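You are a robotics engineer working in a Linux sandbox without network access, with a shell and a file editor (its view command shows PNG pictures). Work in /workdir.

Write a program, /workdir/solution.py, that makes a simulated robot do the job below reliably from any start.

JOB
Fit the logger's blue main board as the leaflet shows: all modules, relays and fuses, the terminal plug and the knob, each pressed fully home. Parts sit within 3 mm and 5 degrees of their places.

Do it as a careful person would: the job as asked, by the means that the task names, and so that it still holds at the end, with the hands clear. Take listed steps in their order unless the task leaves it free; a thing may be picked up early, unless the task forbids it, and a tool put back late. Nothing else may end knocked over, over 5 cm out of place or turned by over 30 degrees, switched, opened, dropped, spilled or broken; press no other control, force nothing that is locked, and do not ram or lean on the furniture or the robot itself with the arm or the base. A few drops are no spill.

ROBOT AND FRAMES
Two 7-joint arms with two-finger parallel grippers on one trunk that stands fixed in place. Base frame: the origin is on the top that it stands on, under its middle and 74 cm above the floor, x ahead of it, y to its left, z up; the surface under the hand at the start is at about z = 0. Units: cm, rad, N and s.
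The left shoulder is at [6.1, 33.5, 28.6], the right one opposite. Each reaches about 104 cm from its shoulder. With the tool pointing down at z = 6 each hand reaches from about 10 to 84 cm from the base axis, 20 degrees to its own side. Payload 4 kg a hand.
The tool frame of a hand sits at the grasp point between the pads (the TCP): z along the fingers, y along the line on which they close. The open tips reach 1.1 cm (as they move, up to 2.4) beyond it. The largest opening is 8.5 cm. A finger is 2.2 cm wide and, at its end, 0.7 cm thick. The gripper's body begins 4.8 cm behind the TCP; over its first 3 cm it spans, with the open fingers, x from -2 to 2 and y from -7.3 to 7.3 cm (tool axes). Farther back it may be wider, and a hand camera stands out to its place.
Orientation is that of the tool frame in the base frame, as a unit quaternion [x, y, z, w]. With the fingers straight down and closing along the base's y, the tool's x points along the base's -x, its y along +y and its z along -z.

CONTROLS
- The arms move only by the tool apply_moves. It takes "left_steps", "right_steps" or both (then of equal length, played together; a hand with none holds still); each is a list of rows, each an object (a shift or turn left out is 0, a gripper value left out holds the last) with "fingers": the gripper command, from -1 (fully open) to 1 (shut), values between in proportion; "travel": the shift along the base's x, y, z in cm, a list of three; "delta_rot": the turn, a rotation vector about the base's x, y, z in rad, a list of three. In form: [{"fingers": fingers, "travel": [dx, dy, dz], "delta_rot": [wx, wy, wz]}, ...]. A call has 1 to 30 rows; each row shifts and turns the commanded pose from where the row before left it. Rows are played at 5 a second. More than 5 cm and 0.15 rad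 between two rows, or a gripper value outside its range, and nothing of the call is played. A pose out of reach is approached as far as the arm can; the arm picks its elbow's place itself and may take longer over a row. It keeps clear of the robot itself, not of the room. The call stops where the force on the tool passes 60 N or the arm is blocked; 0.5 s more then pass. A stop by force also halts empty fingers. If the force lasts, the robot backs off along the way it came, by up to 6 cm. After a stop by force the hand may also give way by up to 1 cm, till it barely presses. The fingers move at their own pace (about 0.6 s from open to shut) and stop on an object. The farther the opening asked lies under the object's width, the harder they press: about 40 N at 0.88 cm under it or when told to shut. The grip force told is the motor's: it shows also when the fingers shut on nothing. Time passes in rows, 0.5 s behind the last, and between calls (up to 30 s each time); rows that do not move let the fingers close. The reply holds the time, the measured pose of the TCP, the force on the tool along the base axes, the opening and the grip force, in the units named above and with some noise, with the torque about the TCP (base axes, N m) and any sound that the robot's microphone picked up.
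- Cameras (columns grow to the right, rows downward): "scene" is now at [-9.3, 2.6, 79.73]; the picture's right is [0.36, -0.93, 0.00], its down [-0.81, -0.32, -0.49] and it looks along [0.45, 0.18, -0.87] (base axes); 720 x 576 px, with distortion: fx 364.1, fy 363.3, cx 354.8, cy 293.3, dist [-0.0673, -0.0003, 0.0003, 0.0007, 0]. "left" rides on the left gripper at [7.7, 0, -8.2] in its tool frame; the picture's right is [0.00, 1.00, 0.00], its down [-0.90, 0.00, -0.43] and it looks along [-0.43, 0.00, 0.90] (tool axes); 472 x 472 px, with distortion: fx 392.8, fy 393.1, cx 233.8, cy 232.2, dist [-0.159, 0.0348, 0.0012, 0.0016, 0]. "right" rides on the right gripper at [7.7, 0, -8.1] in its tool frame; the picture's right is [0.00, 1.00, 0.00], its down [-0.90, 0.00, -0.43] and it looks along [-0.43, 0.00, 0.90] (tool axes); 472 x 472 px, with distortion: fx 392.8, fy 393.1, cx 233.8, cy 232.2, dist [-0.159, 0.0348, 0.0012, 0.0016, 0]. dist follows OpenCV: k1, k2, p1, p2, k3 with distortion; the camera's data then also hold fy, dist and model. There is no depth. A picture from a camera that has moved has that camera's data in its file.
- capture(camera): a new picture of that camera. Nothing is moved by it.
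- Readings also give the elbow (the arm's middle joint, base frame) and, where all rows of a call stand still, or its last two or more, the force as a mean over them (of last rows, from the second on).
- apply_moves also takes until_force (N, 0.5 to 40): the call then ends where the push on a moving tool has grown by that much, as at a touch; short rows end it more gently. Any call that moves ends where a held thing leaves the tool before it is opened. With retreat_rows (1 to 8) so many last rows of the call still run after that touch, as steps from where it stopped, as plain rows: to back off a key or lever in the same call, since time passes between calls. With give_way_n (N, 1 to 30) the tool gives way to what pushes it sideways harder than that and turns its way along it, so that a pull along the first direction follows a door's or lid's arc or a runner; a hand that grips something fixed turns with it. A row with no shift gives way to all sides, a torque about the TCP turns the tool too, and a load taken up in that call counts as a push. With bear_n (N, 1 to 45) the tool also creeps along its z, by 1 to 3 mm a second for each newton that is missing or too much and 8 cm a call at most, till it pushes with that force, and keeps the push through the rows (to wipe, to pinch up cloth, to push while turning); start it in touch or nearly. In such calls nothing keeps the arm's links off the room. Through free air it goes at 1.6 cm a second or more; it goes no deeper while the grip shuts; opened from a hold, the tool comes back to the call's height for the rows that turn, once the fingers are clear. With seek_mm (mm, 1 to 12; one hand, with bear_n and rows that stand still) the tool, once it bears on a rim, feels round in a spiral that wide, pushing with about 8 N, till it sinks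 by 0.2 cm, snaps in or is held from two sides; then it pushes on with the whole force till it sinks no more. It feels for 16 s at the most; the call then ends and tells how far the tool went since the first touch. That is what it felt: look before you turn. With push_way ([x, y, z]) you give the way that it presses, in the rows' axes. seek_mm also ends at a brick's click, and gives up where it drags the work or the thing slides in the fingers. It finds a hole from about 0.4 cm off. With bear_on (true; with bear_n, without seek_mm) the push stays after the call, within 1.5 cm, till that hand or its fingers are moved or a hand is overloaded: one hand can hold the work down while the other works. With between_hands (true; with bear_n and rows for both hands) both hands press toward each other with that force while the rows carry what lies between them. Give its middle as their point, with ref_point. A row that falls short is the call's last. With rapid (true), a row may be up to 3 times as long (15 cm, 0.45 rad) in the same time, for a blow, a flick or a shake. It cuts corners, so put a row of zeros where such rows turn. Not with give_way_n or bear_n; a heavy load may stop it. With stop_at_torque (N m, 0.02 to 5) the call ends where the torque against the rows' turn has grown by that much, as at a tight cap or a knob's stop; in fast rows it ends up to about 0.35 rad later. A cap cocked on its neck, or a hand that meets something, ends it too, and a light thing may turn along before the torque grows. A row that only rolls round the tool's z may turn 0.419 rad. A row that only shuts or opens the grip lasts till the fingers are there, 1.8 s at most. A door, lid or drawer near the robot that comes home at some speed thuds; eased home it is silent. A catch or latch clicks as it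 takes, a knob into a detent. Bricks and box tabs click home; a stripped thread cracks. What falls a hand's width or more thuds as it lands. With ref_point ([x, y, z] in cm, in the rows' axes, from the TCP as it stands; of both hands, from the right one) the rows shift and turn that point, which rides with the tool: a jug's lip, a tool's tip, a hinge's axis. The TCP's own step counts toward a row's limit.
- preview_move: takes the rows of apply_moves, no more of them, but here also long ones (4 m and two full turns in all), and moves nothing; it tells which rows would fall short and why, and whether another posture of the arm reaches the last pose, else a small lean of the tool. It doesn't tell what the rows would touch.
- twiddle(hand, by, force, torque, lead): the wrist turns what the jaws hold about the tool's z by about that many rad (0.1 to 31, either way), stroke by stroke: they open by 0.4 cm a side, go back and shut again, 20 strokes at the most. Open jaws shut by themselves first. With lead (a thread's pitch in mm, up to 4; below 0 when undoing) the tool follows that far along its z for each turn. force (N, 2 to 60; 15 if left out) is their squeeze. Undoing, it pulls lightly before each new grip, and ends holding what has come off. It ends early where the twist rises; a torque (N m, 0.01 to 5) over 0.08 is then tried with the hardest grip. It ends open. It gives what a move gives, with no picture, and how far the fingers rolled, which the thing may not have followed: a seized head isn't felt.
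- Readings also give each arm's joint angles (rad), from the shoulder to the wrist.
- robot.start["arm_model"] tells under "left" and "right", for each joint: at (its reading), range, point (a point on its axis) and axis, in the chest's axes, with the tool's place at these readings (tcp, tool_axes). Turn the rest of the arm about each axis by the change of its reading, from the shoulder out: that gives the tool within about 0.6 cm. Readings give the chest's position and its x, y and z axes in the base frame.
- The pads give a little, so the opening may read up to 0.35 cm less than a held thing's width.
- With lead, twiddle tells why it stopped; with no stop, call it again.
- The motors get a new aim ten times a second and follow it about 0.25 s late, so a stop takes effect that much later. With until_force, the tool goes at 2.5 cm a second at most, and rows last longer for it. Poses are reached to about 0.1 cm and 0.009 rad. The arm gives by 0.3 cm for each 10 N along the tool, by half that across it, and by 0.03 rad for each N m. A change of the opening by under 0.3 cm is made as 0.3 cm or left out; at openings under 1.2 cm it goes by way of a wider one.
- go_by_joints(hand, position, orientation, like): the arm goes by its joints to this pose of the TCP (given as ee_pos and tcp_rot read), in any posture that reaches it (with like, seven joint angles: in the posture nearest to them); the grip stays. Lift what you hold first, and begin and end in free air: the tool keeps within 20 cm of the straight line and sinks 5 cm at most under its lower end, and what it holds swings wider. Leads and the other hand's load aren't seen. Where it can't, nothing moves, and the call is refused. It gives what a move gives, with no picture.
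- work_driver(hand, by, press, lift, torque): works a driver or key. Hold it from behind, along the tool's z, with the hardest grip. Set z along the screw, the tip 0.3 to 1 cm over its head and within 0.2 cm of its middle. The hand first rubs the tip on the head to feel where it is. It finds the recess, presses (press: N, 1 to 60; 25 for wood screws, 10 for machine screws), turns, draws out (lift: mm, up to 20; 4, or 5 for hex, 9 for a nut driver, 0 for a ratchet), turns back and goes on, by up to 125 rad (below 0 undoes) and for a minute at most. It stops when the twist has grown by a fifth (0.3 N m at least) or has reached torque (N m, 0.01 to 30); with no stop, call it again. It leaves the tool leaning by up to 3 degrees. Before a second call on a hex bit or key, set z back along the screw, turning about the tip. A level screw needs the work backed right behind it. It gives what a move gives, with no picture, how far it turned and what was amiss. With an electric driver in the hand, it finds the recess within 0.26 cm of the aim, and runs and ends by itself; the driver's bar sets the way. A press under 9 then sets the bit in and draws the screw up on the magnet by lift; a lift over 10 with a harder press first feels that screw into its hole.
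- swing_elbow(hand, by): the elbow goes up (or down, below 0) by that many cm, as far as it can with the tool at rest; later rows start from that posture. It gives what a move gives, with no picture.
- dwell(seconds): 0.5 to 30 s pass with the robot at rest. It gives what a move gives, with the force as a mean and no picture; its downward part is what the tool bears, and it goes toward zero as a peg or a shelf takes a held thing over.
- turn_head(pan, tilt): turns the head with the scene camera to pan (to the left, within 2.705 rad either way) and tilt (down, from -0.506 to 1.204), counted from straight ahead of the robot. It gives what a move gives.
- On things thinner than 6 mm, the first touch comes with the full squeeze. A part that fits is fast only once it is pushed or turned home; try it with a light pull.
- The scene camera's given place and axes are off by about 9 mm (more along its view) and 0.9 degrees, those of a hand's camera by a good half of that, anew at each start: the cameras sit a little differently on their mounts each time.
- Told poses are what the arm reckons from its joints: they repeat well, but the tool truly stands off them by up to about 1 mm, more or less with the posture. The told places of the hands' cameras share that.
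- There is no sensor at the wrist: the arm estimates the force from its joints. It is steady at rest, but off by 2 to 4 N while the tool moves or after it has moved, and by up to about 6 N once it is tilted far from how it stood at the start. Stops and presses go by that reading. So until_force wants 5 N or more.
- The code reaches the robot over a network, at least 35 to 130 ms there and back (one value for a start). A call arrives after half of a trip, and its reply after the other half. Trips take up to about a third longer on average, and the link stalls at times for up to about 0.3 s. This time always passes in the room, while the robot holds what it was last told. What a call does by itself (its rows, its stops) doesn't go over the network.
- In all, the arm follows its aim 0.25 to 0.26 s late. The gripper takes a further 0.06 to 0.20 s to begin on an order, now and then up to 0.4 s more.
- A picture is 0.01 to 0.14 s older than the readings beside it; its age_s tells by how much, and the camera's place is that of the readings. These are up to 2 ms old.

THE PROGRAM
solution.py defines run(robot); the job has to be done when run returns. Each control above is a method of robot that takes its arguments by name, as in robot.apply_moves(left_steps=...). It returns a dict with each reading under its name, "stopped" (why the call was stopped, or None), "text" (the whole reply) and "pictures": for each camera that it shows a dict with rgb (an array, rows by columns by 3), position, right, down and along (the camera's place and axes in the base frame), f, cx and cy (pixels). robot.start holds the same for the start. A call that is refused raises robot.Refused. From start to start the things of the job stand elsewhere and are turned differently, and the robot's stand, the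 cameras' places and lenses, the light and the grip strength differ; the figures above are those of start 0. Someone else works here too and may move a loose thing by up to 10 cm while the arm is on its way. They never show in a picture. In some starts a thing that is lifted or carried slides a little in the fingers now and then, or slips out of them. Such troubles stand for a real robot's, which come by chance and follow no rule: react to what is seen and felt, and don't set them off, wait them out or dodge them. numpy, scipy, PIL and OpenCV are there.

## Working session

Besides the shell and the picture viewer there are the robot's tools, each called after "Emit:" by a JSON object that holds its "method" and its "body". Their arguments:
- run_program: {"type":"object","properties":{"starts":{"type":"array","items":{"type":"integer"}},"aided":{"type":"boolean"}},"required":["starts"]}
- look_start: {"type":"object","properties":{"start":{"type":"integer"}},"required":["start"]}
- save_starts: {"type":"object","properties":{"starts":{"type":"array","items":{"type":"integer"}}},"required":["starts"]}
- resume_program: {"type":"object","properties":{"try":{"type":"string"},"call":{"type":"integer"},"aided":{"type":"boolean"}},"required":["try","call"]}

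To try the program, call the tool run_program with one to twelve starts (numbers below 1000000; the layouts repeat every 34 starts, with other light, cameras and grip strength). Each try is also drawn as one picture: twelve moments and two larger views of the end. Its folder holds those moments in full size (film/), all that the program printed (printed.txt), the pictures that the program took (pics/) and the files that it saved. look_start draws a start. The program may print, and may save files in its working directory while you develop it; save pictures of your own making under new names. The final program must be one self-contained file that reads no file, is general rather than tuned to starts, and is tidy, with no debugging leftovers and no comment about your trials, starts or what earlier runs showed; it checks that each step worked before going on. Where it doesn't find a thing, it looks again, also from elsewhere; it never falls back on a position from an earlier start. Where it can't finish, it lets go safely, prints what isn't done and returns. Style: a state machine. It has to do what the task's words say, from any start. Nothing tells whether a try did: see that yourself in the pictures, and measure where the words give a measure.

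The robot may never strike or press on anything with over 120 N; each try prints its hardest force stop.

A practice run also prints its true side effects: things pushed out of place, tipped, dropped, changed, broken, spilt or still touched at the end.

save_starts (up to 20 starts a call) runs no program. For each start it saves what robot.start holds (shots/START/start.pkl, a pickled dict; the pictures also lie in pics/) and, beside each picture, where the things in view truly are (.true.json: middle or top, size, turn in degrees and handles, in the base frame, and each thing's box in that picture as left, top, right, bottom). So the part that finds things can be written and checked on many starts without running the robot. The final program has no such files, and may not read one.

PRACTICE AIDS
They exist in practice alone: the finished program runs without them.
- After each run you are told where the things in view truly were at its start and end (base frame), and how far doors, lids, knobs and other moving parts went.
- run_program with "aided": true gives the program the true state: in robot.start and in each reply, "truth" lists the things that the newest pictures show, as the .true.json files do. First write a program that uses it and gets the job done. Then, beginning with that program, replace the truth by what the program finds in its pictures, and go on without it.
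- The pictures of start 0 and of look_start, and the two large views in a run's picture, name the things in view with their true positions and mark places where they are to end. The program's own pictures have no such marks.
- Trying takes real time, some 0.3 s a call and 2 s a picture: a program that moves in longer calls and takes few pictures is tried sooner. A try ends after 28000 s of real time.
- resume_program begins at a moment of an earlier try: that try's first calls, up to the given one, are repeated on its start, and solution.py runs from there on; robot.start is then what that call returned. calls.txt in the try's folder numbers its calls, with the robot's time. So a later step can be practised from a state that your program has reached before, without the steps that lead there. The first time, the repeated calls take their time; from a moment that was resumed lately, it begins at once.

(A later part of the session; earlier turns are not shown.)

```bash
cd /workdir && ls -la . src dev && wc -l src/*
```

```text
.:
total 44
drwxr-xr-x  9 agent agent 4096 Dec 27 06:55 .
drwxr-xr-x 22 root  root  4096 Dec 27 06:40 ..
drwxr-xr-x  3 agent agent 4096 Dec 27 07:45 dev
drwxr-xr-x  2 agent agent 4096 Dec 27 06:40 pics
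drwxr-xr-x 11 agent agent 4096 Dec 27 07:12 runs
drwxr-xr-x 36 agent agent 4096 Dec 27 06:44 shots
-rw-r--r--  1 agent agent 2813 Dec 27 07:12 solution.py
drwxr-xr-x  2 agent agent 4096 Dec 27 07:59 src
drwxr-xr-x  3 agent agent 4096 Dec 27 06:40 start0
drwxr-xr-x  2 agent agent 4096 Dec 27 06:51 viz

dev:
total 12004
drwxr-xr-x 3 agent agent     4096 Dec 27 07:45 .
drwxr-xr-x 9 agent agent     4096 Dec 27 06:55 ..
drwxr-xr-x 2 agent agent     4096 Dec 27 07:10 __pycache__
-rw-r--r-- 1 agent agent    65083 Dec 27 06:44 allt.pkl
-rw-r--r-- 1 agent agent 12039165 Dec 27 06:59 ba.pkl
-rw-r--r-- 1 agent agent     2719 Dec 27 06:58 ba.py
-rw-r--r-- 1 agent agent     1644 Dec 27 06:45 base.py
-rw-r--r-- 1 agent agent     2117 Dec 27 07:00 board.pkl
-rw-r--r-- 1 agent agent     2154 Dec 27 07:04 board2.pkl
-rw-r--r-- 1 agent agent     1396 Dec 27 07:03 colours.py
-rw-r--r-- 1 agent agent     4548 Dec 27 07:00 dims.py
-rw-r--r-- 1 agent agent     1698 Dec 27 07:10 exp1.py
-rw-r--r-- 1 agent agent      576 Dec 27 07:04 fitboard.py
-rw-r--r-- 1 agent agent     1395 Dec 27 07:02 fitparts.py
-rw-r--r-- 1 agent agent     2919 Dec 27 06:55 gather.py
-rw-r--r-- 1 agent agent     2792 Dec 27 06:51 kin0.py
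-rw-r--r-- 1 agent agent      176 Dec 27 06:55 lib.py
-rw-r--r-- 1 agent agent     1326 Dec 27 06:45 map.py
-rw-r--r-- 1 agent agent     1283 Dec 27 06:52 meas.py
-rw-r--r-- 1 agent agent      581 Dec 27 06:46 mont.py
-rw-r--r-- 1 agent agent      952 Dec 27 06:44 ov.py
-rw-r--r-- 1 agent agent    31454 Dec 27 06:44 ov.txt
-rw-r--r-- 1 agent agent     4168 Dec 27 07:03 parts.pkl
-rw-r--r-- 1 agent agent     4312 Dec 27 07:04 shapes.py
-rw-r--r-- 1 agent agent      416 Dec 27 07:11 showlog.py
-rw-r--r-- 1 agent agent      125 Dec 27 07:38 sub.py
-rw-r--r-- 1 agent agent     2380 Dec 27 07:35 t_plan.py
-rw-r--r-- 1 agent agent     2099 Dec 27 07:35 t_room.py
-rw-r--r-- 1 agent agent     3201 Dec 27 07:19 t_search.py
-rw-r--r-- 1 agent agent      483 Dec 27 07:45 t_sides.py
-rw-r--r-- 1 agent agent    22902 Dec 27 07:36 tables.pkl
-rw-r--r-- 1 agent agent      617 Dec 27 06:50 zero.py

src:
total 116
drwxr-xr-x 2 agent agent  4096 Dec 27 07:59 .
drwxr-xr-x 9 agent agent  4096 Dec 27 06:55 ..
-rw-r--r-- 1 agent agent   838 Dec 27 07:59 00_head.py
-rw-r--r-- 1 agent agent  6048 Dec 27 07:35 10_geometry.py
-rw-r--r-- 1 agent agent  3786 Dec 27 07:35 15_model.py
-rw-r--r-- 1 agent agent  7713 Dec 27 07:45 20_things.py
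-rw-r--r-- 1 agent agent 10516 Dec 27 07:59 30_vision.py
-rw-r--r-- 1 agent agent 13668 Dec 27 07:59 35_search.py
-rw-r--r-- 1 agent agent 16054 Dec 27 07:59 40_arm.py
-rw-r--r-- 1 agent agent  4434 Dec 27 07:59 45_room.py
-rw-r--r-- 1 agent agent  9212 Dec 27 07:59 50_world.py
-rw-r--r-- 1 agent agent 10689 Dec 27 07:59 55_plan.py
-rw-r--r-- 1 agent agent  4390 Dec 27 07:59 60_rig.py
   20 src/00_head.py
  156 src/10_geometry.py
   69 src/15_model.py
  155 src/20_things.py
  205 src/30_vision.py
  263 src/35_search.py
  322 src/40_arm.py
   77 src/45_room.py
  181 src/50_world.py
  193 src/55_plan.py
   96 src/60_rig.py
 1737 total
```

```bash
cd /workdir && cat src/00_head.py src/10_geometry.py src/15_model.py src/20_things.py
```

```text
"""Fits the logger's main board in the order of its leaflet.

The head camera finds the table, the leaflet, the board and the loose parts. The hand
cameras are calibrated on the board and then measure each part on the table, in the
fingers and in its socket, by fitting box models to the edges in the picture. A planner
with its own kinematics picks arm, grip and route, and sets a part down in between where
it has to be turned upright or passed to the other arm. A state machine (Job) drives it.

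Lengths are in cm, angles in rad; poses are 4 x 4 matrices in the base frame.
"""
import copy
import itertools
from dataclasses import dataclass
from functools import lru_cache

import cv2
import numpy as np
from scipy.ndimage import distance_transform_edt
from scipy.spatial import ConvexHull
from scipy.spatial.transform import Rotation
# ---------------------------------------------------------------------------- geometry

EX, EY, EZ = np.eye(3)
CORNERS = np.array(list(itertools.product((-1.0, 1.0), repeat=3)))


def unit(v):
    return v / np.maximum(np.linalg.norm(v, axis=-1, keepdims=True), 1e-9)


def turn(vector):
    return Rotation.from_rotvec(vector).as_matrix()


def turn_vector(matrix):
    return Rotation.from_matrix(matrix).as_rotvec()


def pose(rotation=None, place=(0, 0, 0)):
    out = np.eye(4)
    out[:3, :3] = np.eye(3) if rotation is None else rotation
    out[:3, 3] = place
    return out


def flat_pose(x, y, yaw, z=0.0):
    return pose(turn(EZ * yaw), (x, y, z))


def inverse(t):
    return pose(t[:3, :3].T, -t[:3, :3].T @ t[:3, 3])


def carry(t, points):
    return np.asarray(points, float) @ t[:3, :3].T + t[:3, 3]


def raised(t, height):
    return pose(place=EZ * height) @ t


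def nudge(step, about=(0, 0, 0)):
    """The motion that turns by step[3:] about a point and shifts by step[:3]."""
    rotation = turn(step[3:])
    return pose(rotation, step[:3] + about - rotation @ about)


def difference(a, b, about=(0, 0, 0)):
    """The step that nudge() needs to bring pose b onto pose a."""
    motion = a @ inverse(b)
    return np.r_[carry(motion, about) - about, turn_vector(motion[:3, :3])]


def lifting(direction):
    """The least rotation that makes a direction point up."""
    axis = np.cross(direction, EZ)
    return turn((unit(axis) if np.linalg.norm(axis) > 1e-6 else EX) * np.arccos(np.clip(direction[2], -1, 1)))


def heading(v):
    return np.arctan2(v[1], v[0])


def level(angle):
    return np.array([np.cos(angle), np.sin(angle), 0.0])


class Boxes:
    """A set of oriented boxes: middles, axes (as columns) and half sizes."""

    def __init__(self, middle=(), axes=(), half=()):
        self.middle = np.reshape(middle, (-1, 3)).astype(float)
        self.axes = np.reshape(axes, (-1, 3, 3)).astype(float)
        self.half = np.reshape(half, (-1, 3)).astype(float)

    @staticmethod
    def of(spans):
        """Boxes along the axes, each given as (x0, x1, y0, y1, z0, z1)."""
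        spans = np.reshape(spans, (-1, 3, 2))
        return Boxes(spans.mean(2), [np.eye(3)] * len(spans), np.ptp(spans, axis=2) / 2)

    @staticmethod
    def join(sets):
        sets = [Boxes(), *sets]
        return Boxes(*(np.concatenate([getattr(s, name) for s in sets])
                       for name in ("middle", "axes", "half")))

    def __len__(self):
        return len(self.middle)

    def __getitem__(self, which):
        return Boxes(self.middle[which], self.axes[which], self.half[which])

    def moved(self, t):
        return Boxes(carry(t, self.middle), t[:3, :3] @ self.axes, self.half)

    def grown(self, margin):
        return Boxes(self.middle, self.axes, self.half + margin)

    def corners(self):
        return self.middle[:, None] + (CORNERS * self.half[:, None]) @ self.axes.transpose(0, 2, 1)

    def bottom(self):
        return (self.middle[:, 2] - (np.abs(self.axes[:, 2]) * self.half).sum(1)).min()

    def near(self, point, reach):
        return self[self.distance(point)[0] < reach]

    def _along_axes(self, vectors):
        vectors = np.reshape(vectors, (-1, 3))
        return (vectors @ self.axes.transpose(1, 0, 2).reshape(3, -1)).reshape(len(vectors), len(self), 3)

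    def local(self, points):
        """Each point in the frame of each box."""
        return self._along_axes(points) - np.einsum("bi,bij->bj", self.middle, self.axes)

    def distance(self, points):
        """Signed distance of each point from each box."""
        x, y, z = np.moveaxis(np.abs(self.local(points)) - self.half, 2, 0)
        outside = np.sqrt(np.maximum(x, 0) ** 2 + np.maximum(y, 0) ** 2 + np.maximum(z, 0) ** 2)
        return outside + np.minimum(np.maximum(np.maximum(x, y), z), 0)

    def entry(self, origin, rays):
        """Where each ray enters each box, in lengths of the ray (inf for a miss)."""
        start, rate = self.local(origin), 1 / (self._along_axes(rays) + 1e-12)
        centre, reach = -start * rate, self.half * np.abs(rate)
        first, last = np.moveaxis(centre - reach, 2, 0), np.moveaxis(centre + reach, 2, 0)
        near = np.maximum(np.maximum(first[0], first[1]), first[2])
        far = np.minimum(np.minimum(last[0], last[1]), last[2])
        return np.where((near <= far) & (near > 0), near, np.inf)

    def separation(self, other):
        """Pair by pair, the widest gap along any separating axis (below 0: they overlap)."""
        r = self.axes.transpose(0, 2, 1) @ other.axes
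        t = np.einsum("ni,nij->nj", other.middle - self.middle, self.axes)
        a, b, size = self.half, other.half, np.abs(r)
        own = np.abs(t) - a - np.einsum("nij,nj->ni", size, b)
        theirs = np.abs(np.einsum("ni,nij->nj", t, r)) - b - np.einsum("nij,ni->nj", size, a)
        i, j = [1, 2, 0], [2, 0, 1]
        across = (np.abs(t[:, j, None] * r[:, i] - t[:, i, None] * r[:, j])
                  - a[:, i, None] * size[:, j] - a[:, j, None] * size[:, i]
                  - b[:, None, i] * size[:, :, j] - b[:, None, j] * size[:, :, i])
        length = np.sqrt(np.maximum(1 - r * r, 1e-12))
        across = np.where(length > 0.05, across / length, -np.inf)
        return np.hstack([own, theirs, across.reshape(-1, 9)]).max(1)

    def clearance(self, poses, shape, enough=1.0):
        """For each pose of another set of boxes, how far it stays from these (at most enough)."""
        rotations, origins = poses[:, :3, :3], poses[:, :3, 3]
        placed = Boxes(shape.middle @ rotations.transpose(0, 2, 1) + origins[:, None],
                       rotations[:, None] @ shape.axes, np.tile(shape.half, (len(poses), 1)))
        gap = np.full(len(placed), float(enough))
        theirs, mine = np.nonzero(self.distance(placed.middle) < np.linalg.norm(placed.half, axis=1)[:, None] + enough)
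        if len(mine):
            np.minimum.at(gap, theirs, placed[theirs].separation(self[mine]))
        return gap.reshape(len(poses), -1).min(1)
# ---------------------------------------------------------------------------- box models

# Colours as they show in a picture that is balanced on the table's mat.
COLOURS = {
    "mat": (100, 140, 100), "black": (42, 43, 43), "hole": (6, 7, 7), "steel": (132, 134, 129),
    "white": (195, 193, 178), "board": (18, 42, 86), "laminate": (26, 68, 36), "pine": (25, 52, 33),
    "screen": (62, 87, 163), "red": (178, 52, 44), "wine": (95, 24, 18), "violet": (62, 32, 78),
    "orange": (205, 104, 30), "green": (55, 130, 66), "blue": (45, 95, 180), "navy": (20, 34, 58),
    "grey": (111, 114, 108), "solder": (100, 105, 98), "mirror": (130, 188, 134),
}
PAINTS = list(COLOURS)
DULL_PAINTS = ("black", "hole", "mirror", "solder", "navy")
PALETTE = np.array(list(COLOURS.values()), np.float32)


def block(paint, x, y, length, depth, low, high):
    return paint, Boxes([(x, y, (low + high) / 2)], [np.eye(3)], [(length / 2, depth / 2, (high - low) / 2)])


def drum(paint, x, y, diameter, low, high, count=4):
    """An upright cylinder, as the union of slats turned about its axis."""
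    half_angle = np.pi / 2 / count
    radius = diameter / 2 / np.sqrt(np.sinc(1 / count))
    half = (radius * np.cos(half_angle), radius * np.sin(half_angle), (high - low) / 2)
    return paint, Boxes([(x, y, (low + high) / 2)] * count,
                        [turn(EZ * 2 * half_angle * k) for k in range(count)], [half] * count)


class Model:
    """A rigid thing made of painted boxes, with points along its edges."""

    def __init__(self, pieces, spacing=0.12):
        self.boxes = Boxes.join(boxes for _, boxes in pieces)
        self.paints = np.concatenate([[PAINTS.index(paint)] * len(boxes) for paint, boxes in pieces])
        corners = self.boxes.corners().reshape(-1, 3)
        self.low, self.high = corners.min(0), corners.max(0)
        self.middle, self.radius = (self.low + self.high) / 2, np.linalg.norm(self.high - self.low) / 2
        self.hull = Boxes([self.middle], [np.eye(3)], [(self.high - self.low) / 2])
        self.solid = self.boxes[self.boxes.half.min(1) > 0.02]
        points, ways = [], []
        for middle, axes, half in zip(self.boxes.middle, self.boxes.axes, self.boxes.half):
            for axis in np.nonzero(half > 0.09)[0]:
                count = max(1, int(2 * half[axis] / spacing) - 1)
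                for corner in CORNERS[CORNERS[:, axis] > 0]:
                    local = np.tile(corner, (count, 1))
                    local[:, axis] = np.linspace(-1, 1, count + 2)[1:-1]
                    points.append(middle + (local * half) @ axes.T)
                    ways += [axes[:, axis]] * count
        points = np.vstack(points)
        exposed = self.boxes.distance(points).min(1) > -0.004
        self.points, self.ways = points[exposed], np.array(ways)[exposed]

    def placed(self, rotation, middle):
        return pose(rotation, middle - rotation @ self.middle)

    def laid(self, rotation, x, y, height=0.0):
        """The pose with its middle over a point and its lowest corner at a height."""
        place = self.placed(rotation, np.array([x, y, 0.0]))
        return raised(place, height - self.boxes.moved(place).bottom())

    def resting_sides(self):
        """The directions that can point up when the thing lies still on a table."""
        weight = np.average(self.boxes.middle, axis=0, weights=self.boxes.half.prod(1))
        planes = ConvexHull(self.boxes.corners().reshape(-1, 3)).equations
        normals, depths = planes[:, :3], -planes[:, 3] - planes[:, :3] @ weight
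        slant = normals @ normals.T
        others = slant < np.cos(0.02)
        steady = ~(others & (depths[:, None] * (slant + 0.07 * np.sqrt(np.abs(1 - slant ** 2))) > depths)).any(1)
        return -normals[steady][np.argsort(depths[steady])]
# ---------------------------------------------------------------------------- the things of the job
# A part's frame has the board's axes when it is fitted, with the origin under its tongues.

TONGUE, DECK, SOCKET_TOP = 0.8, 1.8, 2.7
CARD_TOP = TONGUE + 0.16
HALF_TURN = flat_pose(0, 0, np.pi)

# Keyed pairs of tongues: half their spacing, the length of the one at +y, the length of the other.
KEYS = {"display": (1.35, 4.1, 2.4), "controller": (1.2, 4.8, 3.3), "driver": (1.45, 2.6, 1.6),
        "shunt": (1.05, 2.0, 1.1), "relay": (0.64, 2.0, 1.2)}
PLUG_TONGUES = ((-0.56, 0.97), (0.76, 0.57))

# The leaflet's steps in their order: the kind of part and its place on the board.
STEPS = (("display", -6.2, 3.8), ("controller", -6.6, -1.4), ("driver", 1.4, 3.8), ("shunt", 0.8, -1.4),
         ("relay", 7.2, 4.2), ("relay", 7.2, -0.2), ("red fuse", -8.6, -5.4), ("blue fuse", -4.6, -5.4),
         ("plug", 0.8, -5.3), ("knob", 7.6, -4.4))


def decal(paint, x, y, length, depth, height):
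    return block(paint, x, y, length, depth, height - 0.01, height + 0.003)


def socket(paint, x, y, length, depth, low, high, rim):
    return [block(paint, x, y, length, depth, low, high),
            decal("hole", x, y, length - 2 * rim, depth - 2 * rim, high)]


def tongues(name):
    spacing, *lengths = KEYS[name]
    return [block("black", 0, y, length, 0.44, 0, TONGUE) for y, length in zip((spacing, -spacing), lengths)]


def module(name, paint, length, depth, *fittings):
    spacing, *lengths = KEYS[name]
    pins = [decal("solder", 0, y, row - 0.1, 0.15, CARD_TOP) for y, row in zip((spacing, -spacing), lengths)]
    return Model([*tongues(name), block(paint, 0, 0, length, depth, TONGUE, CARD_TOP), *pins, *fittings])


def fuse(paint):
    return Model([*(block("steel", x, 0, 0.52, 0.07, 0, 0.65) for x in (-0.46, 0.46)),
                  block(paint, 0, 0, 1.85, 0.41, 0.65, 1.7), block(paint, 0, 0, 1.92, 0.47, 1.7, 1.9)], 0.08)


def main_board():
    pieces = [block("steel", 0, 0, 24.4, 15.4, 0, 0.6), block("board", 0, 0, 22.0, 13.4, DECK - 0.16, DECK)]
    pieces += [drum("steel", x, y, 0.52, DECK, DECK + 0.12, 3) for x in (-10.52, 10.52) for y in (-6.22, 6.22)]
    for name, x, y in STEPS:
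        if name in KEYS:
            spacing, *lengths = KEYS[name]
            for side, length in zip((spacing, -spacing), lengths):
                pieces += socket("black", x, y + side, length + 0.48, 0.93, DECK, SOCKET_TOP, 0.18)
        elif name == "plug":
            for side, length in PLUG_TONGUES:
                pieces += socket("green", x + side, y, length + 0.44, 1.22, DECK, SOCKET_TOP, 0.14)
        elif name == "knob":
            pieces += [block("steel", x, y, 1.3, 1.3, DECK, 2.48), drum("steel", x, y, 0.6, 2.48, 4.3, 3)]
        else:
            pieces += socket("white", x, y, 2.06, 0.75, DECK, SOCKET_TOP, 0.28)
    return Model(pieces, 0.25)


def clasp(axis, x, y, length, depth, low, high, dislike=0.0, yaw=0.0):
    """A block of a part whose two faces across an axis the pads can hold."""
    half = np.array([length, depth, high - low]) / 2
    order = [(axis + 1) % 3, (axis + 2) % 3, axis]
    return Clasp(pose(turn(EZ * yaw)[:, order], (x, y, (low + high) / 2)), half[order], dislike)


@dataclass
class Clasp:
    """Its frame has z across the two faces; half holds its half sizes in that frame."""
    frame: np.ndarray
    half: np.ndarray
    dislike: float

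    @property
    def width(self):
        return 2 * self.half[2]


class Kind:
    """A kind of thing. Twins are the turns that change nothing, the double is one that is easily mistaken.

    Its origin is at the height home when it is fitted, and lead above that when it first meets its socket.
    The margin is what the fingers keep from everything else while they hold it.
    """

    def __init__(self, model, clasps=(), symmetry=1, double=EZ, home=2.0, lead=0.7, margin=0.17):
        self.model, self.clasps, self.home, self.lead, self.margin = model, clasps, home, lead, margin
        self.double = None if double is None else nudge(np.r_[0, 0, 0, double * np.pi], model.middle)
        self.twins = [flat_pose(0, 0, 2 * np.pi * k / symmetry) for k in range(symmetry)]
        self.sides = []
        for up in model.resting_sides():
            if all(up @ twin[:3, :3] @ other < 0.97 for other in self.sides for twin in self.twins):
                self.sides.append(up)
        self.telling = [paint for paint in np.unique(model.paints) if PAINTS[paint] not in DULL_PAINTS]


def module_kind(name, paint, length, depth, fittings, grip_block, dislikes):
    spacing, long, short = KEYS[name]
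    clasps = [clasp(axis, *grip_block, dislike) for axis, dislike in enumerate(dislikes)]
    clasps += [clasp(1, 0, 0, short, 2 * spacing + 0.44, 0, TONGUE, 1.0),
               clasp(0, 0, spacing, long, 0.44, 0, TONGUE, 1.5)]
    return Kind(module(name, paint, length, depth, *fittings), clasps)


def fuse_kind(paint):
    clasps = [*(clasp(axis, 0, 0, 1.9, 0.44, 0.65, 1.9) for axis in (0, 1)), clasp(2, 0, 0, 1.9, 0.44, 0, 1.9, 3.0)]
    return Kind(fuse(paint), clasps, symmetry=2, double=None, home=2.1, lead=0.6, margin=0.06)


BOARD = main_board()
KINDS = {
    "display": module_kind(
        "display", "laminate", 8.0, 3.6,
        [block("black", 0, 0, 7.08, 2.36, CARD_TOP, 1.86), decal("screen", 0, 0, 6.42, 1.53, 1.86)],
        (0, 0, 7.08, 2.36, CARD_TOP, 1.86), (1.0, 0.0)),
    "controller": module_kind(
        "controller", "pine", 6.2, 3.0,
        [block("steel", -0.6, 0, 3.0, 1.7, CARD_TOP, 1.75), block("steel", 2.68, 0, 0.84, 0.9, CARD_TOP, 1.28),
         drum("red", -2.63, 0.29, 0.38, CARD_TOP, 1.17, 2)],
        (-0.6, 0, 3.0, 1.7, CARD_TOP, 1.75), (1.0, 0.0)),
    "driver": module_kind(
        "driver", "wine", 3.6, 3.6,
        [block("black", -0.39, 0, 2.2, 2.0, CARD_TOP, 1.25),
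         *(block("black", -1.415 + 0.41 * k, 0, 0.15, 2.0, 1.25, 2.68) for k in range(6)),
         *(drum("navy", 1.25, y, 0.77, CARD_TOP, 2.02, 3) for y in (-0.49, 0.49)),
         *(drum("steel", 1.25, y, 0.57, 2.01, 2.04, 3) for y in (-0.49, 0.49))],
        (-0.39, 0, 2.2, 2.0, CARD_TOP, 2.68), (1.0, 0.0)),
    "shunt": module_kind(
        "shunt", "violet", 3.0, 2.8, [block("white", -0.2, 0, 2.2, 1.2, CARD_TOP, 1.95)],
        (-0.2, 0, 2.2, 1.2, CARD_TOP, 1.95), (0.0, 0.8)),
    "relay": Kind(
        Model([*tongues("relay"), block("black", 0, 0, 2.78, 2.16, TONGUE, 1.2),
               block("orange", 0, 0, 2.78, 2.16, 1.2, 3.87), decal("white", 0, 0.67, 1.7, 0.36, 3.87)]),
        [*(clasp(axis, 0, 0, 2.78, 2.16, TONGUE, 3.87) for axis in (0, 1)), clasp(2, 0, 0, 1.2, 1.7, 0, 3.87, 2.0)]),
    "red fuse": fuse_kind("red"),
    "blue fuse": fuse_kind("blue"),
    "plug": Kind(
        Model([*(block("green", x, 0, length, 0.79, 0, TONGUE) for x, length in PLUG_TONGUES),
               block("green", 0, 0, 2.39, 1.47, TONGUE, 2.27)], 0.1),
        [*(clasp(axis, 0, 0, 2.39, 1.47, TONGUE, 2.27) for axis in (0, 1)), clasp(2, 0, 0, 2.0, 0.79, 0, 2.27, 2.0)]),
    "knob": Kind(
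        Model([drum("mirror", 0, 0, 2.0, 0, 1.65, 6), drum("steel", 0, 0, 1.93, 1.65, 1.68, 6),
               drum("hole", 0, 0, 0.65, -0.003, 0.01, 2)], 0.1),
        [clasp(1, 0, 0, 0.6, 2.02, 0, 1.68, 0.0, yaw) for yaw in np.arange(6) * np.pi / 6],
        symmetry=12, double=EX, home=3.2, lead=1.1),
    "stand": Kind(
        Model([block("grey", 0, 0, 4.4, 7.58, 0, 0.3),
               *(piece for y in (-2, 2) for piece in socket("grey", 0, y, 2.15, 0.85, 0.3, 1.2, 0.3))], 0.2),
        symmetry=2, double=None),
}
BOARD_KIND = Kind(BOARD)
BOARD_KIND.sides, BOARD_KIND.telling = [EZ], [PAINTS.index("board")]
FUSES = (KINDS["red fuse"], KINDS["blue fuse"])
```

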